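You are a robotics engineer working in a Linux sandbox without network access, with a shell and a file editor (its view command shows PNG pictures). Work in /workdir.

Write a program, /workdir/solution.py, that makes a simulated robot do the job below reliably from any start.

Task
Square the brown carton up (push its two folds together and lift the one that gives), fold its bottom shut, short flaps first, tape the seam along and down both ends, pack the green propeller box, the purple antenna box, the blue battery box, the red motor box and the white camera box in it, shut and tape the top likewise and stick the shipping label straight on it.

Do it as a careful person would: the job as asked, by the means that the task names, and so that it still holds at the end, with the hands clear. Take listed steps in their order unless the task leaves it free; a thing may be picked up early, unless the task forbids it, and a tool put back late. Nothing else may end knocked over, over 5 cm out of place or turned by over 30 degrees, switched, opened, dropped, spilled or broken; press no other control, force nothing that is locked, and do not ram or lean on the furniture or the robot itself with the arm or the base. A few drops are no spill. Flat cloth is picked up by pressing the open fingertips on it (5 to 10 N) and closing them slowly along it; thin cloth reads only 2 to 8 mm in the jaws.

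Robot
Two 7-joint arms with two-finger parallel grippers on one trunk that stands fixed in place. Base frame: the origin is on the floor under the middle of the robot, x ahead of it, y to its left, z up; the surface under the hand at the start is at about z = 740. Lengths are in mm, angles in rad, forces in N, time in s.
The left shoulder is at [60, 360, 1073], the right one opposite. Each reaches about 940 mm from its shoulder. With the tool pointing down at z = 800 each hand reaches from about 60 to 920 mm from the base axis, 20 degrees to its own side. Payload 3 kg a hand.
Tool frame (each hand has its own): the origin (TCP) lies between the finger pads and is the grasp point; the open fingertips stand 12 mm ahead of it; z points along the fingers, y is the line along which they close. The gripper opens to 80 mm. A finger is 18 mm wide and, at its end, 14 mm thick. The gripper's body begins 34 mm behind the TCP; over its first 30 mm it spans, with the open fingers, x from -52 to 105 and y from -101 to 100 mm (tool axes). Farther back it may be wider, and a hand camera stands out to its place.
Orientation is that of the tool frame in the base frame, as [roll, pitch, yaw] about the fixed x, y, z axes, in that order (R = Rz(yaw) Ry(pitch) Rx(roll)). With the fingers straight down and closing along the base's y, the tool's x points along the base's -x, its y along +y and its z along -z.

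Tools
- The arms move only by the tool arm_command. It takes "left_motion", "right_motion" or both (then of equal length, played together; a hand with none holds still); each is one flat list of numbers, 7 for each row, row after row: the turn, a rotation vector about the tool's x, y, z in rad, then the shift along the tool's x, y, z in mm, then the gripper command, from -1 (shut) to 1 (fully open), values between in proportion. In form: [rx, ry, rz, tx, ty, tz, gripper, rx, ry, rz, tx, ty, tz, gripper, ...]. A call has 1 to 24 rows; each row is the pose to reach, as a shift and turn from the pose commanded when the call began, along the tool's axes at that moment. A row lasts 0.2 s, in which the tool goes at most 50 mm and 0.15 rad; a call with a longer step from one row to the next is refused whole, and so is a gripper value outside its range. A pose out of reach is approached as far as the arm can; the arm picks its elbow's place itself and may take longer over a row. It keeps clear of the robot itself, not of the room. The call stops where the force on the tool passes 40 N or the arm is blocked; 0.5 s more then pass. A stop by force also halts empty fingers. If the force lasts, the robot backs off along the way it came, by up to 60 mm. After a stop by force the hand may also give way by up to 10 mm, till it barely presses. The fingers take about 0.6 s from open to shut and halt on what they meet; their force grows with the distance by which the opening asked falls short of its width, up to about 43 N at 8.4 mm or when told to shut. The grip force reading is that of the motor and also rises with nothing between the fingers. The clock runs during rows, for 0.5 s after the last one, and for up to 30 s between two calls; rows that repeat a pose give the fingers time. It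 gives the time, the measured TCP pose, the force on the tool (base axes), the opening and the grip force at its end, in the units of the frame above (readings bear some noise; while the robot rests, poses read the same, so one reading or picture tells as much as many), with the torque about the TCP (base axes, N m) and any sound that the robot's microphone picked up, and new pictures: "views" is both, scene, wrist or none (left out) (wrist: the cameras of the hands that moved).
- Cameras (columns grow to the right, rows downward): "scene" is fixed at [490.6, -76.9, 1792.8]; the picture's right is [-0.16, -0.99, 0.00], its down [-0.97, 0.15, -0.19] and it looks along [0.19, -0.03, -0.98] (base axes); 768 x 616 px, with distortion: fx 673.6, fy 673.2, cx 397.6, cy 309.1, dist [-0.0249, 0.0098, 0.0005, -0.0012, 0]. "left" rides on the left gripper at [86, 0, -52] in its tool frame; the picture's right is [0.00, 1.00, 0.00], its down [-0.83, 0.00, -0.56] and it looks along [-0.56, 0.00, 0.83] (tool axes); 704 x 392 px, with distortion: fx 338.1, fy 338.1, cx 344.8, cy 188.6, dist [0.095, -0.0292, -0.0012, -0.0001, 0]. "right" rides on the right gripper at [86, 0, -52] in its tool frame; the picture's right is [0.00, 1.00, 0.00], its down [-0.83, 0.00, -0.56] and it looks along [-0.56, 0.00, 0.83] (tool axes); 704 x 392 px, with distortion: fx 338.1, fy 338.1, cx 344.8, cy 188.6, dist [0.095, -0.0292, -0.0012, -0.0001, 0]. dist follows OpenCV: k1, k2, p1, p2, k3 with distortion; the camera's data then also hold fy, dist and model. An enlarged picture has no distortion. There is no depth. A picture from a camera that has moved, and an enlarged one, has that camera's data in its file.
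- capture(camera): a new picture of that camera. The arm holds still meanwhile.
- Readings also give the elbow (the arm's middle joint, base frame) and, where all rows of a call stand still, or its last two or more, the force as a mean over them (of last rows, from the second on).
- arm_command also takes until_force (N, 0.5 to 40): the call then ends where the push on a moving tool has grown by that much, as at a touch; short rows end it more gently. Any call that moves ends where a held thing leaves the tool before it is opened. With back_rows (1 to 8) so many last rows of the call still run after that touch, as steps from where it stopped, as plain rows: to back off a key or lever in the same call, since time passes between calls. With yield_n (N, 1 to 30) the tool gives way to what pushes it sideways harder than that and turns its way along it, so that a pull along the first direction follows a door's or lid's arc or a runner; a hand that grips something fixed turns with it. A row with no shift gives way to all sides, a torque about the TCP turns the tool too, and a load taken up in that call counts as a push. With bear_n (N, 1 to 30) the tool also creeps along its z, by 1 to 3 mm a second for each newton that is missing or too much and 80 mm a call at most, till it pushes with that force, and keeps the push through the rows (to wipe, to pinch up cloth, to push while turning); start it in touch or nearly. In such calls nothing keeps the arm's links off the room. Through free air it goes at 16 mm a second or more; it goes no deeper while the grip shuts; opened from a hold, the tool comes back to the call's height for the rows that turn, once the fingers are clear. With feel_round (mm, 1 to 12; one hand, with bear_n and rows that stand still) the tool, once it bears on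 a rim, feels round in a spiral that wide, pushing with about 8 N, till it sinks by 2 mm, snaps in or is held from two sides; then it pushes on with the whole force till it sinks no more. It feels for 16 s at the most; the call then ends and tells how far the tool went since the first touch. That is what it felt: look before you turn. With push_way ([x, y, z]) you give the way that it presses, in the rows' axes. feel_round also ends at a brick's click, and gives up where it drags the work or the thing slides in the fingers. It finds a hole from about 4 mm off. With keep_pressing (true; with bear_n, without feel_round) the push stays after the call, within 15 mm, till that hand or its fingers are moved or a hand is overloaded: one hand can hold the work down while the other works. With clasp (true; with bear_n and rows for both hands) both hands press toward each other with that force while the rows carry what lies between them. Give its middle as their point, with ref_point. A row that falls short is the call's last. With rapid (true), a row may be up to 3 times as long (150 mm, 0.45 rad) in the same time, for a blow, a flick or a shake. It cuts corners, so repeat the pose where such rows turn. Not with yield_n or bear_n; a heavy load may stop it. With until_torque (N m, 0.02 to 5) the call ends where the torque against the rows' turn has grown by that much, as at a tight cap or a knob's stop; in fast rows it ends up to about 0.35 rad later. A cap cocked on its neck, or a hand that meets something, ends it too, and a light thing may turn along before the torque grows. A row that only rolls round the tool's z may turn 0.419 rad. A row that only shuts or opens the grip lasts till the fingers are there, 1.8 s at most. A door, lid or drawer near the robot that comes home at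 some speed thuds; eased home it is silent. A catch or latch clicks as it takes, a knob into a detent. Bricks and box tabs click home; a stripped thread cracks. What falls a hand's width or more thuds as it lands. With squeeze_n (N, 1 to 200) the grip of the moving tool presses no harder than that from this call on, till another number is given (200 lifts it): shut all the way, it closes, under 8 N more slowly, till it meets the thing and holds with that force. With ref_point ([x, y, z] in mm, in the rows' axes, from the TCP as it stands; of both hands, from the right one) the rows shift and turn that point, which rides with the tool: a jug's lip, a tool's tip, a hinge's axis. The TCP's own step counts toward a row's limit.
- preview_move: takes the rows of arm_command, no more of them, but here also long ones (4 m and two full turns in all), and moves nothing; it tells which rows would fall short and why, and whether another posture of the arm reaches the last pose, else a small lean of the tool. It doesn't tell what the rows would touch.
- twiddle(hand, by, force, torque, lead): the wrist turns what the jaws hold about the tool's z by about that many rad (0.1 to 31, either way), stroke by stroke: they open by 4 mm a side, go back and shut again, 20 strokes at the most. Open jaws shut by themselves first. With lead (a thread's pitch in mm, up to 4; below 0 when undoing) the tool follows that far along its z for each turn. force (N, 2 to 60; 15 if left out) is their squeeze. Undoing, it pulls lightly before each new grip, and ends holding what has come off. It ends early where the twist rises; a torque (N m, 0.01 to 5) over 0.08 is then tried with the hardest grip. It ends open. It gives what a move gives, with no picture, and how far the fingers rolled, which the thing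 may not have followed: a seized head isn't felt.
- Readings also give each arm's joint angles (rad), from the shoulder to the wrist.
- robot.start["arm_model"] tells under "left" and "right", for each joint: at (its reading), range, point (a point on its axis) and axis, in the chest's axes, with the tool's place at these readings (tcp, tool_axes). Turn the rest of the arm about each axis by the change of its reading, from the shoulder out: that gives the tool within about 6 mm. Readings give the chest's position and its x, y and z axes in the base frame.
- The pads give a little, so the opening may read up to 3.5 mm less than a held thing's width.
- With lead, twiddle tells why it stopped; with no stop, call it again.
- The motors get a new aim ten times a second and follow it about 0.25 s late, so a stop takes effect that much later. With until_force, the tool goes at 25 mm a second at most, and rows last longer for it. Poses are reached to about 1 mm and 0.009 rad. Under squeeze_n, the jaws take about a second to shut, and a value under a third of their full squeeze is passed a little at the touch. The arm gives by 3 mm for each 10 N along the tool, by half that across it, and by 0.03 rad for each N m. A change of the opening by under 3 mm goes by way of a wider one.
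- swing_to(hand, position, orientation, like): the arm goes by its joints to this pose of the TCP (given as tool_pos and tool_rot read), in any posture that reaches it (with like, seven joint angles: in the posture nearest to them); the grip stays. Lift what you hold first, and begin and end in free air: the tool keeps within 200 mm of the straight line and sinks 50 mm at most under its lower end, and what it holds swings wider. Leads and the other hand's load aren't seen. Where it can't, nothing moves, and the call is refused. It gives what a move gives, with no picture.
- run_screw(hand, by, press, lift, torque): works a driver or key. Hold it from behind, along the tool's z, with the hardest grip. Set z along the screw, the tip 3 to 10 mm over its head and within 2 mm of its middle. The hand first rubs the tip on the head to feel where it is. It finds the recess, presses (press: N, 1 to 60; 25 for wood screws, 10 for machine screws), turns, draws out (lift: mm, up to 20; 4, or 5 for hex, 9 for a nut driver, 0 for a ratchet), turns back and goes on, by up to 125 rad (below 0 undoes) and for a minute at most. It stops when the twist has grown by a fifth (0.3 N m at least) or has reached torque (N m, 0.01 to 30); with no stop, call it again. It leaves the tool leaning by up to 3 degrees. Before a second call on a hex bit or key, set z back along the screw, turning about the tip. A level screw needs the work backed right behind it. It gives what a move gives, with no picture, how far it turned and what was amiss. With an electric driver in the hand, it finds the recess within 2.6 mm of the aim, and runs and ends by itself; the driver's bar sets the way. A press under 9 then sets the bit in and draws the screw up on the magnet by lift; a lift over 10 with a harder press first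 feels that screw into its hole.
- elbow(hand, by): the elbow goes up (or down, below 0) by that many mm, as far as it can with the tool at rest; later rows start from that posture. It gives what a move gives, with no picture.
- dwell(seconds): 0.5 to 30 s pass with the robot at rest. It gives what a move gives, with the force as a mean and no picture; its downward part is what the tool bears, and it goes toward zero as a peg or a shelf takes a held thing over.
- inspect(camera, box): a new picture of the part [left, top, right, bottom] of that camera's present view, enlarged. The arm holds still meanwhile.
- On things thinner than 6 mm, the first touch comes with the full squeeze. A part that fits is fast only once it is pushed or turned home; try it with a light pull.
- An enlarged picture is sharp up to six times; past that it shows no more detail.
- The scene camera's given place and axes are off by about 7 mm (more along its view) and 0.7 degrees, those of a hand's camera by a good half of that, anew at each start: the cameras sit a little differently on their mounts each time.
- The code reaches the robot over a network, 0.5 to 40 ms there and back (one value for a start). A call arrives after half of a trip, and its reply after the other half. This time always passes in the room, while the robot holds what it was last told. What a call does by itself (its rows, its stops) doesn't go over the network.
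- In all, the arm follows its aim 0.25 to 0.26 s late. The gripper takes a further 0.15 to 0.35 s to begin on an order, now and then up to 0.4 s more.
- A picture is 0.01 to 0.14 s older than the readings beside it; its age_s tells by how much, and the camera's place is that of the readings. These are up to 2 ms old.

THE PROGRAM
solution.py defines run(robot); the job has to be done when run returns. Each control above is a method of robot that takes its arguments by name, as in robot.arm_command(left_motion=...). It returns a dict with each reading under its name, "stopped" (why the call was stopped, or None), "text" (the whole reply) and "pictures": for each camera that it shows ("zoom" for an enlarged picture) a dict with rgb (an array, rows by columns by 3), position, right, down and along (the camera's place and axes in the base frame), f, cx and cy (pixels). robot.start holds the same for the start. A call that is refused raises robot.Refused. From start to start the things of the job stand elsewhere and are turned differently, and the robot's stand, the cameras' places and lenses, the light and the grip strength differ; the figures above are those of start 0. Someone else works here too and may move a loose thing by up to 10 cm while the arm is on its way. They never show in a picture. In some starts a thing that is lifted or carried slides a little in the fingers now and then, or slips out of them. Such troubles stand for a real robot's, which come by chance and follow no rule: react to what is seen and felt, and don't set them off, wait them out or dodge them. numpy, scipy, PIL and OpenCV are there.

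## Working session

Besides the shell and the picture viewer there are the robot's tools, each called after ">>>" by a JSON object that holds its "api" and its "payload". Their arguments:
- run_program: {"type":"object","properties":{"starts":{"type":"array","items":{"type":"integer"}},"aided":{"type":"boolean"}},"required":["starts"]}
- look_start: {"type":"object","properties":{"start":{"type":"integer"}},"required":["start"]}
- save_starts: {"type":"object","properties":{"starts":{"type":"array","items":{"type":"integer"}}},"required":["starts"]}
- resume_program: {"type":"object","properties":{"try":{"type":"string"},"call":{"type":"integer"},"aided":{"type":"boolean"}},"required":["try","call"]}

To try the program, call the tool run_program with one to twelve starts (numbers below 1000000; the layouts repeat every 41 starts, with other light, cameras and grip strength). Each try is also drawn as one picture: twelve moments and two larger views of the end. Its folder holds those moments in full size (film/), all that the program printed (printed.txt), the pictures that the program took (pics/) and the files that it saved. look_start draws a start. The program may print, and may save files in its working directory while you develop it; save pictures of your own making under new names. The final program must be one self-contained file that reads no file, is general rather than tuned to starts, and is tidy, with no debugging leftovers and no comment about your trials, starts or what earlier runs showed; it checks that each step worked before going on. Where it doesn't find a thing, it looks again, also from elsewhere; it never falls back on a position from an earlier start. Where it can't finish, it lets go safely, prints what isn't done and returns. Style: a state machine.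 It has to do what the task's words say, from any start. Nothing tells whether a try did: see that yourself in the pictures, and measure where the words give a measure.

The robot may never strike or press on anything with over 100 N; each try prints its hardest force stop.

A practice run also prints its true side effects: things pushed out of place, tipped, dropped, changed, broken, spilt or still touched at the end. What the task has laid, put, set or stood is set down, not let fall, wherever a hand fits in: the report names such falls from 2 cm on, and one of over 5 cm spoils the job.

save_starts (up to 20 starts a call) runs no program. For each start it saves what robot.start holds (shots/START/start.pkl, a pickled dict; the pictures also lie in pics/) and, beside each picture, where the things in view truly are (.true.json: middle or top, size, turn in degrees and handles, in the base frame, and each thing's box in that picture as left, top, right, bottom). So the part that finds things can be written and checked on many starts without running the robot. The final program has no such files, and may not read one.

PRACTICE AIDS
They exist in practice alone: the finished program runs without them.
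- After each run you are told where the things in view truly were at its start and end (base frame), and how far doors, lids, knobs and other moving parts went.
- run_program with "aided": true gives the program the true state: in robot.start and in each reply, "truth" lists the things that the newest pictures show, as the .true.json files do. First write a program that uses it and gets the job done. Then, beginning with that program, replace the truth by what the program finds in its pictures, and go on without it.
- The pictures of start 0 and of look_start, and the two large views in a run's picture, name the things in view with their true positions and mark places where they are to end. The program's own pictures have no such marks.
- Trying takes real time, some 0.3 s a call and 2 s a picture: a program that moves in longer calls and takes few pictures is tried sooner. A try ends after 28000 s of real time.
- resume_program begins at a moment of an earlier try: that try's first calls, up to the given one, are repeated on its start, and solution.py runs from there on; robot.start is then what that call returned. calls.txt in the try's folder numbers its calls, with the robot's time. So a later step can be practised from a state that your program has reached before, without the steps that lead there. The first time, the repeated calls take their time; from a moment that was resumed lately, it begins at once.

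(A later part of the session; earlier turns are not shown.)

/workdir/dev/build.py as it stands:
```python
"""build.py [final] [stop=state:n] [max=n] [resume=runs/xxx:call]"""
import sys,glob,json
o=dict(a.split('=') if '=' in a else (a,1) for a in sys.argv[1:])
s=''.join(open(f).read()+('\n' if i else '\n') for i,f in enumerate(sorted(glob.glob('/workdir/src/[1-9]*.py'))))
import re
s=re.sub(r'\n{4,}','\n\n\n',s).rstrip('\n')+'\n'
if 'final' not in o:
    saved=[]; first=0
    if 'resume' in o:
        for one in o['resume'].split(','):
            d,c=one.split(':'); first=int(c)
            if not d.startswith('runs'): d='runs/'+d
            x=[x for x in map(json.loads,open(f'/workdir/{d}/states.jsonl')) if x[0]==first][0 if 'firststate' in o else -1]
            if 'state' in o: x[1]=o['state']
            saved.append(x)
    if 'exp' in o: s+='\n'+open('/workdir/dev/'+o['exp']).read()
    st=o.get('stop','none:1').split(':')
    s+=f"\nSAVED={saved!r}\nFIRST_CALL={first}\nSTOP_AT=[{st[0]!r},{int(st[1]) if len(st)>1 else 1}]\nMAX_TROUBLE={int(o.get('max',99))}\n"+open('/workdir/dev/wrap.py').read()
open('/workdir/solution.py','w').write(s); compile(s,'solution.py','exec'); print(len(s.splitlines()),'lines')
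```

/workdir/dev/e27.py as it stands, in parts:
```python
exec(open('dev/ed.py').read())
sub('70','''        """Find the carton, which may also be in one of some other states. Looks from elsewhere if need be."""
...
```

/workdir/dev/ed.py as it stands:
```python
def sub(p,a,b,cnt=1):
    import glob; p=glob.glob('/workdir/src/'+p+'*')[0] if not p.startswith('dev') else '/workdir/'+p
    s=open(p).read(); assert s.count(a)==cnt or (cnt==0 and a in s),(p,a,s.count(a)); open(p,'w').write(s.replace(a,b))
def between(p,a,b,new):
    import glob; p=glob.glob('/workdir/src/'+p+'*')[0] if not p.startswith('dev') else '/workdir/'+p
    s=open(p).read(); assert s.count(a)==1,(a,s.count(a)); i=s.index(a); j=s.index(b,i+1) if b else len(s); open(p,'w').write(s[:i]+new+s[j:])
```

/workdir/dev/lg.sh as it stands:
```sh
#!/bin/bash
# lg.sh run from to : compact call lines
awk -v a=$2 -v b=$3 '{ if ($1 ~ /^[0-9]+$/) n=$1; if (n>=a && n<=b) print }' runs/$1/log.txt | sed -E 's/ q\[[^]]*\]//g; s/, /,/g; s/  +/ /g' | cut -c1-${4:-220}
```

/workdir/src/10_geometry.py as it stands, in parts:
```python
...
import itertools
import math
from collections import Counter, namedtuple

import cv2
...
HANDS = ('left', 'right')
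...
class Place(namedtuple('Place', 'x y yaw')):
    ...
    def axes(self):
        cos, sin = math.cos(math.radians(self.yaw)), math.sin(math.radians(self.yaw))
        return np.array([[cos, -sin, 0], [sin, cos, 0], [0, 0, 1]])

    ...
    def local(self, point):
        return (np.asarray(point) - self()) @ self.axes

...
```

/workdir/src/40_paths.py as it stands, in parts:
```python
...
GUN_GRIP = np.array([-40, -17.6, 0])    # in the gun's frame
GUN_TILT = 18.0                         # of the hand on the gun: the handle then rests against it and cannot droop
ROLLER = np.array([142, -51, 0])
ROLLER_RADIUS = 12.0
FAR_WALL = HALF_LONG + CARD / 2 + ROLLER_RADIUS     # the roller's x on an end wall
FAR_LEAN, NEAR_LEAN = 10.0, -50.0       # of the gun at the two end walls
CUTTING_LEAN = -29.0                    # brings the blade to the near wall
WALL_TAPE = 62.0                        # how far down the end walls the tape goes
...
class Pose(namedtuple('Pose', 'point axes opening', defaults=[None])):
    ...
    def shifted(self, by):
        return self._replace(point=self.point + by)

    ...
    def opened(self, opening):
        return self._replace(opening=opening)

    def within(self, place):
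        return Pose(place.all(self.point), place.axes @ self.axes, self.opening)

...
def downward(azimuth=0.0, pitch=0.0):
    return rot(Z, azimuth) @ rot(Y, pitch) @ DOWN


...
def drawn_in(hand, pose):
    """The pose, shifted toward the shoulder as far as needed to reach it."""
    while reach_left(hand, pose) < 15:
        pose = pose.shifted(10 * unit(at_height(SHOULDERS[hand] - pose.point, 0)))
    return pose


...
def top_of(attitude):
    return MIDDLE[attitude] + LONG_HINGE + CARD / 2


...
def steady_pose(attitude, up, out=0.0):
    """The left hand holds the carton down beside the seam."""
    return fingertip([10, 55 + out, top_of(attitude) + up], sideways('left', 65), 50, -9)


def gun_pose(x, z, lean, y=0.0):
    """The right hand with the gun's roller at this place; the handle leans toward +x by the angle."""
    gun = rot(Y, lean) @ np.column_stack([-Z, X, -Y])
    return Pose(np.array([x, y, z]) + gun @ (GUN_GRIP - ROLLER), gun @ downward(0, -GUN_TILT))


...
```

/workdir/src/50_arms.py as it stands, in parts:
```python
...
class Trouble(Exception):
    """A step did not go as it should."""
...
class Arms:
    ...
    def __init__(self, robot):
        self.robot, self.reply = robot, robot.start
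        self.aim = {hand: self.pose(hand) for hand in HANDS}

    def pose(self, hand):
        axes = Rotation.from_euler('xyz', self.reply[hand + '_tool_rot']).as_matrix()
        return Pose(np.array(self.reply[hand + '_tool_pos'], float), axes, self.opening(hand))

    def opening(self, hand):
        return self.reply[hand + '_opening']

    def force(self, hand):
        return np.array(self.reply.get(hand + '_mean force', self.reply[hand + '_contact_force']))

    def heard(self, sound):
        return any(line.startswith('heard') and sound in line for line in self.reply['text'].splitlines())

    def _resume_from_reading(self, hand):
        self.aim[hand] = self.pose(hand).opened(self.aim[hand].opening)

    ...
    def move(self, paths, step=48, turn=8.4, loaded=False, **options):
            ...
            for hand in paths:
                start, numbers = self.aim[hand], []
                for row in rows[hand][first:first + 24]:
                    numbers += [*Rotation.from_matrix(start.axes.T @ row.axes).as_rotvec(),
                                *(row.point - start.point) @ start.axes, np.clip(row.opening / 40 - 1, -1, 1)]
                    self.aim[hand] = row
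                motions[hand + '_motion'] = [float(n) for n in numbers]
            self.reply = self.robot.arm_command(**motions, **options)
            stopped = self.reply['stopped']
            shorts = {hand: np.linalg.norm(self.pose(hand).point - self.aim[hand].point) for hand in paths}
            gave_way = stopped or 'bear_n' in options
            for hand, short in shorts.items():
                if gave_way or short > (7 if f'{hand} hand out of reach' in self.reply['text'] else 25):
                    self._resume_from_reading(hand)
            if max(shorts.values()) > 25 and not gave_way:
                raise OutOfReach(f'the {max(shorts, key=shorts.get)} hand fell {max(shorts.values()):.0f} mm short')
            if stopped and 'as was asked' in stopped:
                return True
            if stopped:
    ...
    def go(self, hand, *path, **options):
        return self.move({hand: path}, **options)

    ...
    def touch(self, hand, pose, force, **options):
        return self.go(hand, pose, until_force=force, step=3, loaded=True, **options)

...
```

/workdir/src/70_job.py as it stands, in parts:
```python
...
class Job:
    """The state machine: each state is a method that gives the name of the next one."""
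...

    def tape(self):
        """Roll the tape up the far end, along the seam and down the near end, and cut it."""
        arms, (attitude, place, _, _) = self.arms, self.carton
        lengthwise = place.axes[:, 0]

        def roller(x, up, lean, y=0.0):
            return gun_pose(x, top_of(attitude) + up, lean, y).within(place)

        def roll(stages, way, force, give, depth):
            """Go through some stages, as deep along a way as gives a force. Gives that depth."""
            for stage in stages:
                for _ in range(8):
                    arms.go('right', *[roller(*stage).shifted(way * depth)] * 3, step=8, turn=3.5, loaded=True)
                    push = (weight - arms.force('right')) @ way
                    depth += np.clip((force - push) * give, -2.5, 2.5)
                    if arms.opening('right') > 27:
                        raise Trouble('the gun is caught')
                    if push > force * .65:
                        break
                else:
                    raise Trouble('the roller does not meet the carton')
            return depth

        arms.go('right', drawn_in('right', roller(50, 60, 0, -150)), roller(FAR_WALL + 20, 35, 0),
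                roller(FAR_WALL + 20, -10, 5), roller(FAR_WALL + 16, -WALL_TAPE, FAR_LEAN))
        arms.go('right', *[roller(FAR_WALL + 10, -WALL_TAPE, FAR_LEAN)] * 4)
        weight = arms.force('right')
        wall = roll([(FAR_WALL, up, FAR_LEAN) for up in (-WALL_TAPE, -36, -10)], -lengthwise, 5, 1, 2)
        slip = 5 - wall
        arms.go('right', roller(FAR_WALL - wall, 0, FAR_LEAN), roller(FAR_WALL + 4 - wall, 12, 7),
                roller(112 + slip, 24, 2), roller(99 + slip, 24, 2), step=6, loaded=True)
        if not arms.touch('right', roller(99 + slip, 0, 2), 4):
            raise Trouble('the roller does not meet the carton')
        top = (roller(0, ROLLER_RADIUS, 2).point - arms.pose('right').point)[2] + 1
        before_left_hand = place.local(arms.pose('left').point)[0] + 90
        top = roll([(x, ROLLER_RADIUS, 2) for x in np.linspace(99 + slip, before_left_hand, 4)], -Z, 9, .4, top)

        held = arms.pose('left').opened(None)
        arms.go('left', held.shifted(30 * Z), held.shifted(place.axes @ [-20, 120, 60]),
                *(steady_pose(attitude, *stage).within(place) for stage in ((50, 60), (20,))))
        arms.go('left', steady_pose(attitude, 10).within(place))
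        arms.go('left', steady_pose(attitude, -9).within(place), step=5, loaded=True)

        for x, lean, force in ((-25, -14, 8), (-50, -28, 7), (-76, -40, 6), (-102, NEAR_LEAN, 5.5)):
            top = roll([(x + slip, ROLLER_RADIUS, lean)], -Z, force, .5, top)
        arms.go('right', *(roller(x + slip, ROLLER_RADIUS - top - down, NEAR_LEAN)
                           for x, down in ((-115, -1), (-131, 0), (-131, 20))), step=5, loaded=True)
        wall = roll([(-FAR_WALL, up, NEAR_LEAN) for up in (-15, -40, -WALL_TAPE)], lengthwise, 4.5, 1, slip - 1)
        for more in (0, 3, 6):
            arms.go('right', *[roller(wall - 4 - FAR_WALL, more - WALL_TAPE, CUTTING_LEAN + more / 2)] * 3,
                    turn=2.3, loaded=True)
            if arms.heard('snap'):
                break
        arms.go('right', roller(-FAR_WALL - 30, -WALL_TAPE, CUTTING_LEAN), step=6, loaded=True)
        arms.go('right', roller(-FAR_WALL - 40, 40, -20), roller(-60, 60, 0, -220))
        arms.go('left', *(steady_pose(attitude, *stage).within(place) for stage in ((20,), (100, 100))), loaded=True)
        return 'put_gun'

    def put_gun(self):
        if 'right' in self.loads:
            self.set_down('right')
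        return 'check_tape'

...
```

>>> {"api": "resume_program", "payload": {"try": "runs/057_start32", "call": 178, "aided": true}}

```text
start 32: the program ran to its end; ended at 459 s after 69 calls; force stops 0; side effects: none; picture: runs/060_start32/film.png
truly, at the start (base frame, mm): brown carton middle [674.0, -224.0, 742.0], turned -90.0 degrees; green propeller box middle [746.0, 134.0, 752.0], turned -65.0 degrees; brown carton inside top [630.0, -224.0, 818.0], turned -90.0 degrees; purple antenna box middle [889.0, -97.0, 753.0], turned 127.0 degrees; blue battery box middle [791.0, -4.0, 756.0], turned 56.0 degrees; red motor box middle [660.0, 40.0, 757.0], turned 112.0 degrees; white camera box middle [799.0, -88.0, 756.0], turned -174.0 degrees; shipping label middle [899.0, 79.0, 815.0], turned -71.0 degrees; brown carton back bottom flap middle [587.0, -374.0, 751.0], turned to 0.0 degrees (shut 90.0, open 0.0); brown carton front bottom flap middle [586.0, -224.0, 742.0], turned to 0.0 degrees (shut 90.0, open 0.0); brown carton left bottom flap middle [589.0, -194.0, 748.0], turned to 0.0 degrees (shut 90.0, open 0.0); folded orange t-shirt middle [785.0, 353.0, 792.0], turned -90.0 degrees; folded orange t-shirt middle [785.0, 348.0, 771.0], turned -89.0 degrees; brown carton back wall middle [675.0, -374.0, 751.0], turned to 178.0 degrees (shut 90.0, open 0.0); brown carton left wall middle [674.0, -194.0, 748.0], turned to 2.0 degrees (shut 90.0, open 0.0); folded orange t-shirt middle [785.0, 354.0, 750.0], turned -91.0 degrees
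truly, at the end (base frame, mm): brown carton middle [535.0, -106.0, 866.0], turned -160.0 degrees; green propeller box middle [746.0, 134.0, 752.0], turned -65.0 degrees; brown carton inside top [561.0, -178.0, 911.0], turned -160.0 degrees; purple antenna box middle [784.0, 2.0, 753.0], turned 90.0 degrees; blue battery box middle [556.0, 232.0, 756.0], turned 135.0 degrees; red motor box middle [660.0, 40.0, 757.0], turned 112.0 degrees; white camera box middle [606.0, 126.0, 756.0], turned 180.0 degrees; shipping label middle [899.0, 79.0, 815.0], turned -71.0 degrees; brown carton back bottom flap middle [569.0, -216.0, 917.0], turned to 90.3 degrees (shut 90.0, open 0.0); brown carton left bottom flap middle [622.0, -153.0, 910.0], turned to 95.0 degrees (shut 90.0, open 0.0); brown carton back wall middle [582.0, -252.0, 866.0], turned to 92.6 degrees (shut 90.0, open 0.0); brown carton right bottom flap middle [494.0, -204.0, 911.0], turned to 92.8 degrees (shut 90.0, open 0.0); brown carton front bottom flap middle [548.0, -141.0, 917.0], turned to 90.4 degrees (shut 90.0, open 0.0); brown carton left wall middle [659.0, -142.0, 866.0], turned to 87.4 degrees (shut 90.0, open 0.0); brown carton right wall middle [458.0, -216.0, 866.0], turned to 87.4 degrees (shut 90.0, open 0.0); brown carton back top flap middle [582.0, -251.0, 778.0], turned to 1.2 degrees (shut 90.0, open 0.0)
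truly, parts that move: brown carton back bottom flap turns from 90 (shut) to 0 (open) degrees: 0 at the start, 0 to 90.4 on the way, 90.3 at the end; brown carton front bottom flap turns from 90 (shut) to 0 (open) degrees: 0 at the start, 0 to 90.5 on the way, 90.4 at the end; brown carton left bottom flap turns from 90 (shut) to 0 (open) degrees: 0 at the start, 0 to 97.2 on the way, 95 at the end; brown carton back wall turns from 90 (shut) to 0 (open) degrees: 178 at the start, 92.5 to 178 on the way, 92.6 at the end; brown carton left wall turns from 90 (shut) to 0 (open) degrees: 2 at the start, 2 to 87.4 on the way, 87.4 at the end; brown carton right bottom flap turns from 90 (shut) to 0 (open) degrees: 92.7 at the start, 92.7 to 92.8 on the way, 92.8 at the end; brown carton right wall turns from 90 (shut) to 0 (open) degrees: 87.4 at the start, 87.4 to 87.5 on the way, 87.4 at the end; brown carton right top flap turns from 90 (shut) to 0 (open) degrees: -0 at the start, -0 to -0 on the way, -0 at the end
8] [14.3 -2.  25.6] 1.2 26.2 []
110 -62 [110  -1 -49] [14.5 -1.8 26. ] 1.25 26.2 ['heard: rip']
113 -62 [109   0 -50] [10.2 -1.2 22.8] 1.53 26.5 []
113 -40 [113  -3 -40] [ 0.  -0.3  0.7] -0.08 25.9 []
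113 -10 [113  -4 -10] [ 0.2 -0.2  1. ] -0.07 25.9 []
116 3 [116  -5   3] [ 0.  -0.4  1. ] -0.06 25.9 []
112 11 [111  -5  12] [ 0.1 -0.2  0.6] -0.05 25.9 []
100 10 [99 -4 10] [-0.2 -0.3  0.6] -0.04 25.6 []
80 9 [81 -3  8] [ 0.1 -0.1  0.7] -0.05 25.6 []
50 9 [50 -4 10] [-0.1 -0.2  0.5] -0.07 25.6 []
20 9 [19 -3 11] [ 0.4 -0.4  0.2] -0.08 24.7 ['heard: snap']
[  21 -198   68] [-1.3  0.2  1. ] -0.01 24.6 []
exp: stopped in row 22 (left hand): the arm was blocked (hand on something outside); the commanded pose is now the measured one
90 13 [90 -2 14] [-0.5  0.4  0. ] -0.0 79.6 []
90 12 [90 -2 13] [-0.9  0.1  0.2] 0.02 79.6 []
90 11 [91 -2 13] [-0.3 -0.3  0.4] 0.02 79.6 []
90 10 [91 -3 11] [-0.3  0.1  0.2] -0.03 79.6 []
90 9 [91 -3 11] [-0.5  0.3  0.1] 0.0 79.6 []
90 8 [91 -3  9] [-1.   0.   0.4] 0.0 79.6 []
97 9 [98 -2 11] [-0.4  0.1  0.3] 0.0 79.6 []
104 9 [105  -3  10] [-0.4 -0.2  0.2] 0.01 79.6 []
110 7 [112  -3   8] [-0.3  0.4  0.2] -0.03 79.6 []
114 1 [115  -3   2] [-0.2 -0.   0.3] -0.02 79.6 []
115 -8 [116  -2  -6] [-0.6  0.3  0.3] -0.01 79.6 []
114 -25 [115  -1 -23] [-0.2 -0.   0.2] 0.01 79.6 []
113 -45 [115  -2 -42] [-0.4  0.2  0.1] -0.01 79.6 []
113 -62 [115  -2 -59] [-0.7  0.3  0.1] -0.02 79.6 []
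110 -62 [111  -3 -60] [-0.6  0.4  0.5] -0.01 79.6 []
113 -62 [114  -3 -60] [-0.7 -0.1  0.4] 0.0 79.6 []
113 -40 [115  -2 -39] [-0.7  0.1  0.5] -0.0 79.6 []
113 -10 [114  -3  -9] [-0.5 -0.   0.5] -0.02 79.6 []
116 3 [118  -2   3] [-0.8  0.1  0.3] -0.02 79.6 []
112 11 [114  -1  11] [-0.5  0.2  0.5] 0.03 79.6 []
100 10 [102  -2  11] [-0.7  0.3  0.2] -0.03 79.6 []
80 9 [82 -1 10] [-0.5 -0.1  0. ] 0.03 79.6 []
50 9 [51 -3 11] [-0.8  0.   0.2] -0.0 79.6 []
20 9 [22 -2 10] [-0.8 -0.2 -0. ] 0.04 79.6 []
[  19 -199   70] [ 0.1  1.2 -0.1] 0.04 79.6 []
Traceback (most recent call last):
  File "solution.py", line 2249, in run
    try: j.run(*SAVED[1:2])
         ~~~~~^^^^^^^^^^^^^
  File "solution.py", line 1504, in run
    state = getattr(self, state)()
  File "solution.py", line 2230, in wrapped
    try: return old(j)
                ~~~^^^
  File "solution.py", line 2130, in exp
    self.set_down('right')
    ~~~~~~~~~~~~~^^^^^^^^^
  File "solution.py", line 1624, in set_down
    pose = self.loads[hand]
           ~~~~~~~~~~^^^^^^
KeyError: 'right'

end t 458 calls 247
```

```bash
cd /workdir; head -16 runs/060_start32/printed.txt; bash dev/lg.sh 060_start32 203 216 170; ls runs/060_start32/pics runs/060_start32/film
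```

```text
90 13 [90 -2 14] [ 0.2 -0.2  1.9] 0.14 22.0 []
90 12 [88 -3 14] [ 0.  -0.2  2.8] 0.16 22.0 []
90 11 [88 -3 14] [0.5 0.1 6.2] 0.24 22.0 ['heard: rip']
90 10 [87 -3 13] [ 1.1 -0.3  9. ] 0.49 22.0 []
90 9 [87 -3 13] [ 1.  -0.2  9.8] 0.45 22.0 []
90 8 [87 -3 13] [ 1.2 -0.5 11.8] 0.52 22.0 []
97 9 [93 -3 12] [-0.3 -0.1  5.6] 0.48 22.2 []
104 9 [99 -2 12] [-0.4 -0.   6.9] 0.56 22.3 ['heard: rip']
110 7 [106  -3  11] [ 0.1 -0.3  8.3] 0.63 22.4 []
114 1 [111  -3   6] [ 1.9 -0.1 11.2] 0.64 23.6 []
115 -8 [113  -3   0] [ 4.2 -0.8 16.2] 0.65 25.1 ['heard: rip']
114 -25 [115  -5 -13] [10.9 -2.3 25.7] 0.55 26.5 []
113 -45 [114  -4 -39] [11.5 -1.7 19.9] 0.32 25.8 ['heard: rip']
113 -62 [114  -1 -48] [14.3 -2.  25.6] 1.2 26.2 []
110 -62 [110  -1 -49] [14.5 -1.8 26. ] 1.25 26.2 ['heard: rip']
113 -62 [109   0 -50] [10.2 -1.2 22.8] 1.53 26.5 []
203 t380 exp:2126 | (l F[-2.0,1.0,15.0]) | R [708.9,-125.4,1101.9] F[-0.3,-0.6,-3.1] o25.6
204 t382 exp:2126 | (l F[-1.0,0.0,15.0]) | R [691.3,-130.9,1100.4] F[0.1,0.6,-4.4] o25.6
205 t384 exp:2126 | (l F[-2.0,2.0,15.0]) | R [662.5,-142.4,1101.9] F[-0.1,-1.0,-4.5] o25.6
206 t385 exp:2126 | (l F[-1.0,1.0,15.0]) | R [633.7,-151.5,1102.4] F[-0.3,0.1,-3.8] o24.7 TEXT heard: snap
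207 t388 exp:2128 | (l F[-3.0,0.0,17.0]) | R [673.7,-345.9,1169.0] F[-1.4,0.0,-3.7] o24.6
208 t394 exp:2130>set_down:1626>travel:1524>travel:1246 | (l F[-2.0,2.0,16.0]) | R [753.5,-578.5,802.8] F[-0.4,-1.1,-4.7] o24.6
209 t394 exp:2130>set_down:1627 | (l F[-1.0,1.0,15.0]) | R [752.8,-575.2,792.9] F[-0.8,0.7,-2.7] o24.6
210 t397 exp:2130>set_down:1628>touch:1194 | R [751.6,-577.2,772.7] F[0.0,-0.5,-3.3] o24.8 STOP stopped in row 9 (right hand): the force on the tool changed by as much as
211 t398 exp:2130>set_down:1630>grip:1203 | R [752.0,-576.6,773.8] F[-0.1,-0.1,-0.1] o59.9
212 t399 exp:2130>set_down:1631 | R [738.8,-579.9,807.3] F[0.5,0.1,-0.5] o59.9
213 t402 exp:2132>pictures_from:1527>travel:1524>travel:1241>rise:1214 | R [740.1,-576.7,1114.8] F[-0.6,1.0,-0.4] o59.9
214 t407 exp:2132>pictures_from:1527>travel:1524>travel:1246 | R [702.2,-215.5,1084.6] F[0.5,-0.6,-3.3] o79.6 TEXT right hand OOR: row 22 (row 22: the arm is stretched; s
TROUBLE exp Trouble('stopped in row 22 (left hand): the arm was blocked (hand on something outside); the commanded pose is now the measured one')
215 t408 let_go:1708>withdraw:1694 | R [676.2,-229.1,1121.2] F[0.9,0.5,-0.6] o79.6
216 t409 let_go:1708>withdraw:1694 | L [475.9,-206.0,965.7] F[0.1,0.2,-0.1] o79.9
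runs/060_start32/film:
00_342s.png
01_360s.png
02_360s.png
03_380s.png
04_380s.png
05_402s.png
06_402s.png
07_424s.png
08_424s.png
09_447s.png
10_447s.png
11_459s.png

runs/060_start32/pics:
217_left.json
217_left.png
218_right.json
218_right.png
```

```bash
cd /workdir; cat dev/tp.py | head -30; python dev/tp.py 057_start32 | sed -n 1,45p
```

```text
"""tape log in the carton frame: tp.py run"""
import sys,re,json
import numpy as np
from scipy.spatial.transform import Rotation
exec(open('/workdir/dev/kin.py').read())
run=sys.argv[1]; which=int(sys.argv[2]) if len(sys.argv)>2 else None
S=[x for x in map(json.loads,open(f'/workdir/runs/{run}/states.jsonl'))]
L=open(f'/workdir/runs/{run}/log.txt').read().splitlines(); k=-1
for i,s in enumerate(S):
    if s[1]!='tape': continue
    k+=1
    if which is not None and k!=which: continue
    m=re.search(r"attitude='(\w+)', place=Place\(x=np.float64\(([-\d.]+)\), y=np.float64\(([-\d.]+)\), yaw=np.float64\(([-\d.]+)",s[2]); att=m[1]; c=np.array([float(m[2]),float(m[3]),740+52.3+(126.2 if att=='inverted' else 52.2)]); W=rot(Z,float(m[4]))
    end=S[i+1][0] if i+1<len(S) else 9999; print('--',att,c[:2].round(1)); out=[]
    for l in L:
        w=l.split()
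        if w and w[0].isdigit() and s[0]<int(w[0])<=end and 'let_go' not in l:
            m=re.search(r'\| R (\[.*?\]) F(\[.*?\]) o([\d.]+) q(\[.*?\])',l); lf=re.search(r'\(l F(\[.*?\])',l)
            if not m: out.append('[L]'); continue
            p,F,o,q=map(eval,m.groups()); R=KK['right'].fk(q)[1]; R=R@rot(Y,18) if int(run[:3])>56 else R; r=(p+R@[-182,-33.4,0]-c)@W; F=(np.array(F)+[0,0,4.3])@W; n=-R[:,0]@W
            out.append('(%.0f,%.0f|%.0f)F%.0f,%.0f%s'%(r[0],r[2],np.degrees(np.arctan2(-n[0],-n[2])),F[0],F[2],'o%.0f'%o if o>22.6 else '')+(' '+re.search(r'heard: ([a-z, ]+)',l)[1].strip().upper() if 'heard' in l else ''))
    print(' '.join(out))
-- inverted [ 554.6 -178.3]
(140,-57|9)F-0,0 (131,-61|10)F0,-0 (122,-62|9)F2,1 (119,-62|9)F4,-0 (119,-38|9)F5,-1 (118,-11|9)F3,-0 (95,25|2)F0,0 (94,15|3)F0,2 RIP (97,15|2)F1,7 (68,14|2)F1,12 RIP (38,14|2)F1,8 RIP (10,15|2)F1,8 RIP [L] [L] [L] (-25,14|-15)F0,10 RIP, RIP (-46,14|-30)F1,8 RIP (-72,13|-41)F-1,7 RIP, RIP (-101,13|-51)F-0,4 RIP (-131,-11|-50)F0,1 (-125,-20|-49)F-1,0 (-122,-19|-50)F-2,-0 (-120,-20|-49)F-3,0 (-117,-18|-50)F-3,1o23 RIP (-116,-43|-50)F-1,-1o23 (-114,-44|-50)F-2,-0o23 RIP (-111,-44|-50)F-2,-2o24 (-110,-45|-49)F-3,0o24 (-108,-64|-50)F-7,2o24 (-115,-59|-30)F-18,20o26 (-118,-59|-27)F-15,16o26 (-117,-57|-26)F-12,12o27 (-146,-65|-30)F0,-1o23 (-59,61|-0)F-0,-0 SNAP [L]
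-- inverted [ 558.1 -174.3]
(139,-61|10)F-0,1 (131,-61|10)F-0,1 (121,-61|10)F3,1 (121,-63|9)F4,0 (120,-37|9)F3,0 (118,-10|9)F4,-0 (95,26|3)F-0,0 (93,13|3)F-0,1 RIP (95,13|2)F0,7 (69,13|2)F1,11 RIP (41,13|1)F1,9 RIP (11,13|2)F2,13 RIP [L] [L] [L] (-27,12|-14)F2,9 RIP, RIP (-52,12|-29)F1,3 RIP (-52,12|-29)F-1,7 RIP (-78,12|-41)F0,3 RIP (-78,12|-41)F-1,6 (-104,11|-51)F-1,7 RIP (-135,-11|-50)F1,-0 (-126,-17|-50)F-0,-0 (-123,-17|-50)F0,1 (-121,-16|-50)F-2,0 (-117,-15|-50)F-4,2 (-117,-42|-50)F-2,1 RIP (-116,-43|-50)F-3,0o23 (-114,-65|-50)F-3,0o23 RIP (-112,-65|-50)F-3,1o23 (-120,-60|-29)F-17,19o26 (-118,-58|-27)F-12,11o26 (-120,-56|-25)F-10,10o26 (-148,-64|-29)F0,0o23 (-62,61|-0)F-0,-1 SNAP [L]
```

```bash
cd /workdir; for r in 054_start3 054_start13 054_start25 054_start21 054_start36 054_start6; do echo $r; python dev/tp.py $r | cut -c1-1000 | sed -E 's/\(([0-9]{1,2}|-[0-9]{2}),1[0-9]\|[-0-9]+\)F[-0-9]+,[-0-9]+( RIP(, RIP)?)? ?//g'; done
```

```text
054_start3
-- inverted [ 495.2 -217.8]
(138,-65|10)F0,1 (130,-64|10)F1,-0 (122,-65|9)F3,1 (122,-65|9)F4,-0 (120,-36|9)F4,-0 RIP (120,-10|9)F5,0 RIP (102,12|3)F0,0 RIP [L] [L] [L] (-79,9|-40)F-1,7 (-102,10|-50)F0,6 RIP (-133,-13|-50)F0,0 (-124,-12|-50)F0,0 (-121,-12|-50)F-1,0 (-121,-13|-49)F-3,1 (-123,-15|-48)F-3,2 RIP (-121,-38|-49)F-2,2 RIP (-120,-64|-49)F-6,2 RIP (-126,-61|-28)F-11,10 SNAP (-150,-62|-29)F1,-0 (-62,60|0)F0,-1 [L]
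-- upright [ 471.6 -227.1]
(141,-61|9)F1,0 (128,-65|11)F0,-0 (120,-66|10)F3,-0 RIP (122,-67|9)F4,-0 (120,-38|10)F5,0 RIP, SNAP, RIP (121,-12|9)F4,0 RIP (107,11|2)F3,8 RIP [L] [L] [L] (-102,11|-50)F-0,6 RIP (-133,-11|-50)F0,0 (-122,-14|-50)F-0,1 (-122,-15|-49)F-3,0 (-121,-16|-49)F-5,2 RIP (-122,-41|-49)F-4,1 RIP (-119,-65|-49)F-5,1 SNAP, RIP (-127,-63|-28)F-15,12o23 (-152,-64|-28)F-1,-0 (-60,60|-0)F0,-0 SNAP [L]
054_start13
-- inverted [ 536.8 -180.6]
(135,-62|10)F-1,-0 (131,-66|10)F1,0 (120,-68|10)F3,0 (121,-68|9)F5,1 (122,-41|8)F4,1 RIP (119,-13|10)F4,0 (108,11|2)F3,7 RIP (101,12|2)F2,8 [L] [L] [L] (-103,11|-50)F-0,3 RIP (-101,11|-50)F0,5 (-132,-12|-50)F-0,2 (-123,-16|-50)F-2,-0 (-121,-17|-49)F-5,2 RIP (-122,-41|-49)F-3,1 RIP (-122,-68|-49)F-4,1 (-129,-65|-28)F-12,7 (-149,-66|-29)F-0,0 (-54,59|-0)F0,1 SNAP [L]
-- upright [ 531.3 -190.2]
(145,-66|9)F-0,1 (127,-65|11)F0,0 (119,-65|10)F2,1 RIP (117,-65|9)F5,-1 (117,-36|9)F4,1 RIP, SNAP, RIP (119,-11|9)F3,0 RIP (101,12|3)F1,7 RIP [L] [L] [L] (-106,11|-50)F-0,4 RIP (-135,-11|-49)F0,-0 (-126,-12|-49)F1,-0 (-126,-13|-49)F-3,-0 (-125,-14|-49)F-5,1 RIP (-124,-36|-49)F-4,1 RIP (-125,-63|-49)F-4,1 RIP, SNAP, RIP (-132,-61|-27)F-16,13o23 RIP, SNAP (-153,-63|-29)F-0,1 (-60,61|-0)F-0,-1 [L]
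054_start25
-- inverted [516.1 -68.2]
(144,-60|9)F-1,0 (129,-66|11)F0,-1 (123,-67|9)F4,0 (123,-41|9)F4,1 RIP (122,-14|9)F4,0 RIP (115,7|-0)F7,3 RIP (113,7|-1)F8,6 (111,7|-0)F8,7 (85,9|-2)F10,13o25 (53,9|-1)F11,5o29 (55,8|-2)F11,9o29 o32 [L] [L] [L] (-128,-8|-50)F0,0 (-122,-17|-49)F-3,1 RIP (-121,-17|-49)F-5,1 (-123,-43|-48)F-4,0 RIP (-121,-68|-49)F-5,1 (-131,-65|-27)F-16,12 (-152,-66|-28)F1,-1 (-58,56|-1)F-1,1 SNAP [L]
054_start21
-- inverted [ 541.8 -190.5]
(140,-58|9)F0,0 (131,-65|10)F-0,-0 (120,-67|9)F3,2 (118,-66|9)F4,1 (116,-36|10)F4,-1 RIP (117,-11|9)F4,-0 RIP (105,11|2)F4,8 RIP [L] [L] [L] (-106,11|-50)F-0,4 RIP (-138,-11|-49)F1,-1 (-127,-12|-49)F-1,0 (-127,-14|-49)F-0,1 (-123,-14|-49)F-3,0 (-125,-40|-48)F-4,2 RIP (-124,-65|-48)F-4,1 (-129,-60|-28)F-13,10o23 SNAP (-153,-63|-29)F-0,-0 (-58,57|0)F-1,-0 [L]
-- upright [ 528.  -193.4]
(139,-62|9)F-0,2 (128,-65|11)F-0,1 (121,-68|9)F2,0 (119,-67|9)F4,1 RIP (119,-38|9)F4,-0 SNAP, RIP (118,-13|9)F5,-0 RIP (109,9|0)F6,6 RIP (107,9|-0)F7,8o23 (76,9|1)F7,5o26 (76,7|1)F7,5o26 (77,6|0)F6,8o26 (50,5|-1)F8,6o30 (24,5|-1)F8,7o34 [L] [L] [L] (-27,1|-14)F0,-0 (-28,-1|-14)F-1,0 (-29,-4|-13)F1,0 (-27,-6|-14)F-0,0 (-28,-9|-14)F-0,0 (-28,-11|-14)F1,-1 (-28,-13|-13)F-0,-0 (-29,-15|-13)F1,-0
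054_start36
-- inverted [ 490.8 -228.4]
(139,-61|9)F0,0 (131,-65|10)F-0,0 (122,-66|9)F4,0 (121,-66|9)F5,1 (118,-37|10)F3,-1 RIP (119,-12|9)F4,0 RIP (106,12|2)F5,9 RIP [L] [L] [L] (-104,11|-50)F-0,5 RIP (-135,-10|-49)F-1,0 (-125,-13|-50)F0,-0 (-123,-13|-50)F-1,1 (-122,-15|-49)F-3,-0 (-119,-13|-49)F-5,2 RIP (-121,-40|-49)F-3,1 RIP (-118,-64|-49)F-4,1 RIP (-126,-61|-28)F-14,12o23 (-151,-62|-29)F0,0o23 (-61,60|0)F-0,-0 SNAP [L]
054_start6
-- inverted [ 507.9 -183.9]
(141,-63|9)F1,1 (128,-64|10)F1,-0 (120,-65|10)F3,1 (121,-65|9)F3,-0 (120,-36|9)F4,0 (118,-10|10)F3,1 (107,12|1)F4,4 RIP (102,13|1)F6,7o23 o26 o30 o30 (19,6|-0)F8,4o34 (19,6|-0)F7,7o34 [L] [L] [L] (-28,4|-13)F-0,1 (-28,0|-13)F-0,1 (-29,-1|-13)F-0,1 (-29,-3|-14)F1,-0 (-29,-6|-13)F-0,1 (-27,-9|-14)F1,0 (-29,-11|-13)F1,0 (-29,-14|-13)F-0,-0
```

```bash
cd /workdir; cat > dev/x1.py <<'EOF'
def exp(self):
    arms, (attitude, place, _, _) = self.arms, self.carton
    L = place.axes[:, 0]
    def roller(x, up, lean, y=0.0): return gun_pose(x, top_of(attitude) + up, lean, y).within(place)
    def where():
        p = arms.pose('right'); g = p.axes @ downward(0, -GUN_TILT).T
        r = place.local(p.point + g @ (ROLLER - GUN_GRIP)) - top_of(attitude) * Z
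        return np.round(r).astype(int), np.round((arms.force('right') - weight) @ place.axes, 1), np.round(np.array(arms.reply['right_torque']) @ place.axes, 2)[1], arms.opening('right'), [l for l in arms.reply['text'].splitlines() if 'heard' in l or 'reach' in l]
    arms.go('right', drawn_in('right', roller(50, 60, 0, -150)), roller(FAR_WALL + 20, 35, 0), roller(FAR_WALL + 20, -10, 5), roller(FAR_WALL + 16, -40, FAR_LEAN))
    arms.go('right', *[roller(FAR_WALL + 10, -40, 10)] * 6)
    weight = arms.force('right')
    for d, up, lean in ((0, -40, 10), (2, -40, 10), (4, -40, 10), (6, -40, 10), (9, -40, 10), (12, -40, 10), (16, -40, 10), (16, -20, 10), (-10, -20, 10), (-10, -40, -3),
                        (4, -40, -3), (8, -40, -3), (12, -40, -3), (16, -40, -3), (16, -20, -3), (-10, -20, -3), (-10, -40, 10)):
        arms.go('right', *[roller(FAR_WALL - d, up, lean)] * 5, step=8, turn=3.5, loaded=True)
        print(d, up, lean, *where())
    raise _Stop
Job.exp = exp
EOF
python dev/build.py resume=057_start32:178 state=exp exp=x1.py
```

```text
2248 lines
```

>>> {"api": "resume_program", "payload": {"try": "runs/057_start32", "call": 178, "aided": true}}

```text
start 32: the program ran to its end; ended at 384 s after 21 calls; force stops 0; side effects: order back bottom is still touched; order front bottom is still touched; order gun is still touched; picture: runs/061_start32/film.png
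truly, at the start (base frame, mm): brown carton middle [674.0, -224.0, 742.0], turned -90.0 degrees; green propeller box middle [746.0, 134.0, 752.0], turned -65.0 degrees; brown carton inside top [630.0, -224.0, 818.0], turned -90.0 degrees; purple antenna box middle [889.0, -97.0, 753.0], turned 127.0 degrees; blue battery box middle [791.0, -4.0, 756.0], turned 56.0 degrees; red motor box middle [660.0, 40.0, 757.0], turned 112.0 degrees; white camera box middle [799.0, -88.0, 756.0], turned -174.0 degrees; shipping label middle [899.0, 79.0, 815.0], turned -71.0 degrees; brown carton back bottom flap middle [587.0, -374.0, 751.0], turned to 0.0 degrees (shut 90.0, open 0.0); brown carton front bottom flap middle [586.0, -224.0, 742.0], turned to 0.0 degrees (shut 90.0, open 0.0); brown carton left bottom flap middle [589.0, -194.0, 748.0], turned to 0.0 degrees (shut 90.0, open 0.0); folded orange t-shirt middle [785.0, 353.0, 792.0], turned -90.0 degrees; folded orange t-shirt middle [785.0, 348.0, 771.0], turned -89.0 degrees; brown carton back wall middle [675.0, -374.0, 751.0], turned to 178.0 degrees (shut 90.0, open 0.0); brown carton left wall middle [674.0, -194.0, 748.0], turned to 2.0 degrees (shut 90.0, open 0.0); folded orange t-shirt middle [785.0, 354.0, 750.0], turned -91.0 degrees
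truly, at the end (base frame, mm): brown carton middle [532.0, -105.0, 866.0], turned -160.0 degrees; green propeller box middle [746.0, 134.0, 752.0], turned -65.0 degrees; brown carton inside top [558.0, -177.0, 911.0], turned -160.0 degrees; purple antenna box middle [784.0, 2.0, 753.0], turned 90.0 degrees; blue battery box middle [556.0, 232.0, 756.0], turned 135.0 degrees; red motor box middle [660.0, 40.0, 757.0], turned 112.0 degrees; white camera box middle [606.0, 126.0, 756.0], turned 180.0 degrees; shipping label middle [899.0, 79.0, 815.0], turned -71.0 degrees; brown carton right bottom flap middle [491.0, -204.0, 911.0], turned to 92.7 degrees (shut 90.0, open 0.0); brown carton right wall middle [455.0, -216.0, 866.0], turned to 87.4 degrees (shut 90.0, open 0.0); red tape gun middle [746.0, -105.0, 1002.0], turned -156.0 degrees; brown carton back bottom flap middle [566.0, -216.0, 917.0], turned to 90.4 degrees (shut 90.0, open 0.0); brown carton front bottom flap middle [545.0, -141.0, 917.0], turned to 90.4 degrees (shut 90.0, open 0.0); brown carton back wall middle [579.0, -252.0, 866.0], turned to 92.6 degrees (shut 90.0, open 0.0); brown carton right top flap middle [455.0, -215.0, 781.0], turned to -0.0 degrees (shut 90.0, open 0.0); brown carton left bottom flap middle [619.0, -153.0, 910.0], turned to 94.3 degrees (shut 90.0, open 0.0)
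truly, parts that move: brown carton back bottom flap turns from 90 (shut) to 0 (open) degrees: 0 at the start, 0 to 90.4 on the way, 90.4 at the end; brown carton front bottom flap turns from 90 (shut) to 0 (open) degrees: 0 at the start, 0 to 90.4 on the way, 90.4 at the end; brown carton left bottom flap turns from 90 (shut) to 0 (open) degrees: 0 at the start, 0 to 94.3 on the way, 94.3 at the end; brown carton back wall turns from 90 (shut) to 0 (open) degrees: 178 at the start, 92.6 to 178 on the way, 92.6 at the end; brown carton left wall turns from 90 (shut) to 0 (open) degrees: 2 at the start, 2 to 2 on the way, 2 at the end; brown carton right bottom flap turns from 90 (shut) to 0 (open) degrees: 92.7 at the start, 92.7 to 92.7 on the way, 92.7 at the end; brown carton right wall turns from 90 (shut) to 0 (open) degrees: 87.4 at the start, 87.4 to 87.4 on the way, 87.4 at the end; brown carton right top flap turns from 90 (shut) to 0 (open) degrees: -0 at the start, -0 to -0 on the way, -0 at the end
0 -40 10 [122   2 -41] [ 1.5 -0.4 -0.1] -0.21 22.0 []
2 -40 10 [121   3 -41] [ 2.8 -0.8  0.3] -0.45 22.0 []
4 -40 10 [120   3 -42] [ 3.7 -0.3  0.6] -0.61 22.0 []
6 -40 10 [118   3 -42] [ 4.1 -0.5  0.1] -0.57 22.0 []
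9 -40 10 [116   4 -41] [ 3.8 -0.2  0.7] -0.61 22.5 ['heard: rip']
12 -40 10 [112   4 -41] [ 4.2 -0.3  0.6] -0.65 22.6 []
16 -40 10 [109   5 -41] [ 4.4 -0.4  0.3] -0.66 23.2 []
16 -20 10 [107   2 -23] [ 3.7 -0.3 -0.1] -0.63 23.4 ['heard: rip']
-10 -20 10 [129   4 -22] [ 0.5 -0.5  0.6] 0.04 22.3 []
-10 -40 -3 [127   2 -40] [-0.1 -0.2 -0. ] 0.11 22.3 []
4 -40 -3 [120   3 -40] [ 3.8 -0.3  0.2] -0.53 22.3 []
8 -40 -3 [117   3 -40] [ 3.9 -0.1  0.5] -0.6 22.3 []
12 -40 -3 [114   2 -40] [ 4.3 -0.   0.4] -0.61 22.6 ['heard: rip']
16 -40 -3 [110   2 -41] [ 4.1 -0.4  0.7] -0.61 22.9 []
16 -20 -3 [109   2 -21] [ 3.4 -0.3  0.2] -0.46 23.1 []
-10 -20 -3 [129   4 -20] [ 0.2 -0.4  0.2] 0.13 21.9 []
-10 -40 10 [131   3 -42] [ 0.5 -0.5  0.1] 0.01 21.9 []
end t 384 calls 199
```

```bash
cd /workdir; cat > /tmp/e.py <<'EOF'
exec(open('dev/ed.py').read())
between('70', "    def tape(self):", "    def put_gun(self):", '''    def tape(self):
        """Roll the tape up the far end, along the seam and down the near end, and cut it."""
        arms, (attitude, place, _, _) = self.arms, self.carton
        lengthwise = place.axes[:, 0]

        def roller(x, up, lean, y=0.0):
            return gun_pose(x, top_of(attitude) + up, lean, y).within(place)

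        def roll(stages, way, force, give, depth):
            """Go through some stages, as deep along a way as gives a force or as the grip bears. Gives that depth."""
            for stage in stages:
                opening = arms.opening('right')
                for _ in range(8):
                    arms.go('right', *[roller(*stage).shifted(way * depth)] * 3, step=8, turn=3.5, loaded=True)
                    push = (weight - arms.force('right')) @ way
                    if arms.opening('right') > 27:
                        raise Trouble('the gun is caught')
                    if arms.opening('right') > opening + .45:
                        break
                    depth += np.clip((force - push) * give, -2.5, 2.5)
                    if push > min(force - 1, 4.6):
                        break
                else:
                    raise Trouble('the roller does not meet the carton')
            return depth

        def onto_the_top():
            arms.go('right', *corner, step=6, loaded=True)
            if not arms.touch('right', roller(99 + slip, 0, 2), 5):
                raise Trouble('the roller does not meet the carton')

        arms.go('right', drawn_in('right', roller(50, 60, 0, -150)), roller(FAR_WALL + 20, 35, 0),
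                roller(FAR_WALL + 20, -10, 5), roller(FAR_WALL + 16, -WALL_TAPE, FAR_LEAN))
        arms.go('right', *[roller(FAR_WALL + 10, -WALL_TAPE, FAR_LEAN)] * 4)
        weight = arms.force('right')
        far = [(FAR_WALL, up, FAR_LEAN) for up in (-WALL_TAPE, -36, -10)]
        slip = 3 - roll(far[:1], -lengthwise, 3.3, 1, 1)
        corner = [roller(x + slip, up, lean) for x, up, lean in (
            (FAR_WALL - 4, 0, FAR_LEAN), (FAR_WALL, 12, 7), (112, 24, 2), (99, 24, 2))]
        wall = roll(far[:1], -lengthwise, 5.8, 1.2, 6 - slip) if not DEV_SKIP else 0
        rips = arms.sounds['rip']
        wall = roll(far[1:2], -lengthwise, 5.8, 1.2, wall) if not DEV_SKIP else 0
        stuck = arms.sounds['rip'] > rips
        if not DEV_SKIP: roll(far[2:], -lengthwise, 5, 1, wall)
        onto_the_top()
        if not stuck:       # the tape now holds on the top, and takes less force to lay from there
            arms.go('right', *corner[::-1], step=6, loaded=True)
            roll(far[::-1] + far[1:], -lengthwise, 5, 1, 6 - slip)
            onto_the_top()
        top = (roller(0, ROLLER_RADIUS, 2).point - arms.pose('right').point)[2] + 1
        before_left_hand = place.local(arms.pose('left').point)[0] + 90
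        top = roll([(x, ROLLER_RADIUS, 2) for x in np.linspace(99 + slip, before_left_hand, 4)], -Z, 9, .4, top)

        held = arms.pose('left').opened(None)
        arms.go('left', held.shifted(30 * Z), held.shifted(place.axes @ [-20, 120, 60]),
                *(steady_pose(attitude, *stage).within(place) for stage in ((50, 60), (20,))))
        arms.go('left', steady_pose(attitude, 10).within(place))
        arms.go('left', steady_pose(attitude, -9).within(place), step=5, loaded=True)

        for x, lean, force in ((-25, -14, 8), (-50, -28, 7), (-76, -40, 6), (-102, NEAR_LEAN, 5.5)):
            top = roll([(x + slip, ROLLER_RADIUS, lean)], -Z, force, .5, top)
        arms.go('right', *(roller(x + slip, ROLLER_RADIUS - top - down, NEAR_LEAN)
                           for x, down in ((-115, -1), (-131, 0), (-131, 20))), step=5, loaded=True)
        wall = roll([(-FAR_WALL, up, NEAR_LEAN) for up in (-15, -40, -WALL_TAPE)], lengthwise, 5, 1, slip + 2)
        for lean, up in ((-44, 0), (-40, 0), (-37, 0), (-34, 0), (-31, 0), (-31, -5), (-31, -10), (-28, -10), (-28, -5), (-28, 0), (-28, 8)):
            arms.go('right', *[roller(wall - 4 - FAR_WALL, up - WALL_TAPE, lean)] * 3, turn=2.3, loaded=True)
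            F = (arms.force('right') - weight) @ place.axes
            g = arms.pose('right').axes @ downward(0, -GUN_TILT).T
            T = (np.array(arms.reply['right_torque']) * 1000 - np.cross(g @ [70, 19.6, 0], [0, 0, -4.3])) @ place.axes
            r = g @ (ROLLER - GUN_GRIP) @ place.axes
            print(lean, up, F.round(1), 'arm about roller %.0f' % ((T - np.cross(r, F))[1] / np.linalg.norm(F)), arms.opening('right'), dict(arms.sounds))
        arms.go('right', roller(-FAR_WALL - 30, -WALL_TAPE, CUTTING_LEAN), step=6, loaded=True)
        arms.go('right', roller(-FAR_WALL - 40, 40, -20), roller(-60, 60, 0, -220))
        arms.go('left', *(steady_pose(attitude, *stage).within(place) for stage in ((20,), (100, 100))), loaded=True)
        return 'put_gun'

''')
between('50', "    def heard(self, sound):", "    def _resume_from_reading", "")
sub('50', "        self.aim = {hand: self.pose(hand) for hand in HANDS}\n", "        self.aim = {hand: self.pose(hand) for hand in HANDS}\n        self.sounds = Counter()     # how often each sound was heard\n")
sub('50', "            stopped = self.reply['stopped']\n", "            stopped = self.reply['stopped']\n            self.sounds.update(re.findall(r'\\w+', ' '.join(re.findall(r'^heard:(.*)', self.reply['text'], re.M))))\n")
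sub('10', "import math\n", "import math\nimport re\n")
EOF
python /tmp/e.py; echo "DEV_SKIP=True" > dev/x1.py; python dev/build.py resume=057_start32:178 exp=x1.py stop=flip:1 max=0
```

```text
2250 lines
```

>>> {"api": "resume_program", "payload": {"try": "runs/057_start32", "call": 178, "aided": true}}

```text
start 32: the program ran to its end; ended at 519 s after 95 calls; force stops 1, the hardest at 48 N; side effects: order back bottom is still touched; order front bottom is still touched; order gun is still touched; picture: runs/062_start32/film.png
truly, at the start (base frame, mm): brown carton middle [674.0, -224.0, 742.0], turned -90.0 degrees; green propeller box middle [746.0, 134.0, 752.0], turned -65.0 degrees; brown carton inside top [630.0, -224.0, 818.0], turned -90.0 degrees; purple antenna box middle [889.0, -97.0, 753.0], turned 127.0 degrees; blue battery box middle [791.0, -4.0, 756.0], turned 56.0 degrees; red motor box middle [660.0, 40.0, 757.0], turned 112.0 degrees; white camera box middle [799.0, -88.0, 756.0], turned -174.0 degrees; shipping label middle [899.0, 79.0, 815.0], turned -71.0 degrees; brown carton back bottom flap middle [587.0, -374.0, 751.0], turned to 0.0 degrees (shut 90.0, open 0.0); brown carton front bottom flap middle [586.0, -224.0, 742.0], turned to 0.0 degrees (shut 90.0, open 0.0); brown carton left bottom flap middle [589.0, -194.0, 748.0], turned to 0.0 degrees (shut 90.0, open 0.0); folded orange t-shirt middle [785.0, 353.0, 792.0], turned -90.0 degrees; folded orange t-shirt middle [785.0, 348.0, 771.0], turned -89.0 degrees; brown carton back wall middle [675.0, -374.0, 751.0], turned to 178.0 degrees (shut 90.0, open 0.0); brown carton left wall middle [674.0, -194.0, 748.0], turned to 2.0 degrees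 (shut 90.0, open 0.0); folded orange t-shirt middle [785.0, 354.0, 750.0], turned -91.0 degrees
truly, at the end (base frame, mm): brown carton middle [530.0, -98.0, 866.0], turned -158.0 degrees; green propeller box middle [746.0, 134.0, 752.0], turned -65.0 degrees; brown carton inside top [560.0, -169.0, 911.0], turned -158.0 degrees; purple antenna box middle [784.0, 2.0, 753.0], turned 90.0 degrees; blue battery box middle [556.0, 232.0, 756.0], turned 135.0 degrees; red motor box middle [660.0, 40.0, 757.0], turned 112.0 degrees; white camera box middle [606.0, 126.0, 756.0], turned 180.0 degrees; shipping label middle [899.0, 79.0, 815.0], turned -71.0 degrees; brown carton right bottom flap middle [494.0, -198.0, 911.0], turned to 92.6 degrees (shut 90.0, open 0.0); red tape gun middle [748.0, -86.0, 996.0], turned -160.0 degrees; brown carton right wall middle [458.0, -211.0, 866.0], turned to 87.6 degrees (shut 90.0, open 0.0); brown carton back bottom flap middle [569.0, -208.0, 917.0], turned to 90.3 degrees (shut 90.0, open 0.0); brown carton front bottom flap middle [545.0, -134.0, 917.0], turned to 90.4 degrees (shut 90.0, open 0.0); brown carton back wall middle [583.0, -243.0, 866.0], turned to 92.4 degrees (shut 90.0, open 0.0); brown carton left bottom flap middle [620.0, -143.0, 910.0], turned to 94.2 degrees (shut 90.0, open 0.0); brown carton front top flap middle [530.0, -99.0, 778.0], turned to 0.5 degrees (shut 90.0, open 0.0)
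truly, parts that move: brown carton back bottom flap turns from 90 (shut) to 0 (open) degrees: 0 at the start, 0 to 90.5 on the way, 90.3 at the end; brown carton front bottom flap turns from 90 (shut) to 0 (open) degrees: 0 at the start, 0 to 90.4 on the way, 90.4 at the end; brown carton left bottom flap turns from 90 (shut) to 0 (open) degrees: 0 at the start, 0 to 94.3 on the way, 94.2 at the end; brown carton back wall turns from 90 (shut) to 0 (open) degrees: 178 at the start, 92.4 to 178 on the way, 92.4 at the end; brown carton left wall turns from 90 (shut) to 0 (open) degrees: 2 at the start, 2 to 87.6 on the way, 87.6 at the end; brown carton right bottom flap turns from 90 (shut) to 0 (open) degrees: 92.7 at the start, 92.6 to 93.1 on the way, 92.6 at the end; brown carton right wall turns from 90 (shut) to 0 (open) degrees: 87.4 at the start, 87.4 to 87.6 on the way, 87.6 at the end; brown carton right top flap turns from 90 (shut) to 0 (open) degrees: -0 at the start, -0 to -0 on the way, -0 at the end
-44 0 [-9.2 -0.8  5.1] arm about roller -57 24.0 {'rip': 13}
-40 0 [-13.4  -0.8  10.3] arm about roller -47 24.2 {'rip': 13}
-37 0 [-14.5  -0.5  12.6] arm about roller -49 25.0 {'rip': 13}
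-34 0 [-16.8   0.8  17.4] arm about roller -48 25.3 {'rip': 13}
-31 0 [-19.1  -0.3  22.1] arm about roller -50 26.2 {'rip': 13}
-31 -5 [-19.2  -0.5  21.8] arm about roller -52 25.9 {'rip': 13}
-31 -10 [-18.6  -0.5  20.9] arm about roller -54 25.7 {'rip': 13}
-28 -10 [-19.1  -0.3  23.5] arm about roller -56 26.5 {'rip': 13}
-28 -5 [-9.5 -0.  10. ] arm about roller -54 26.6 {'rip': 13}
-28 0 [-3.2 -0.5  3.6] arm about roller -51 26.6 {'rip': 13}
-28 8 [-0.2 -0.2  1.1] arm about roller 3 23.8 {'rip': 13}
dev stop: tape stopped in row 22 (left hand): the force on the tool passed its limit at 48 N (the readings are from after the stop) (forearm on the other arm); the commanded pose is now the measured one call 273
end t 519 calls 273
```

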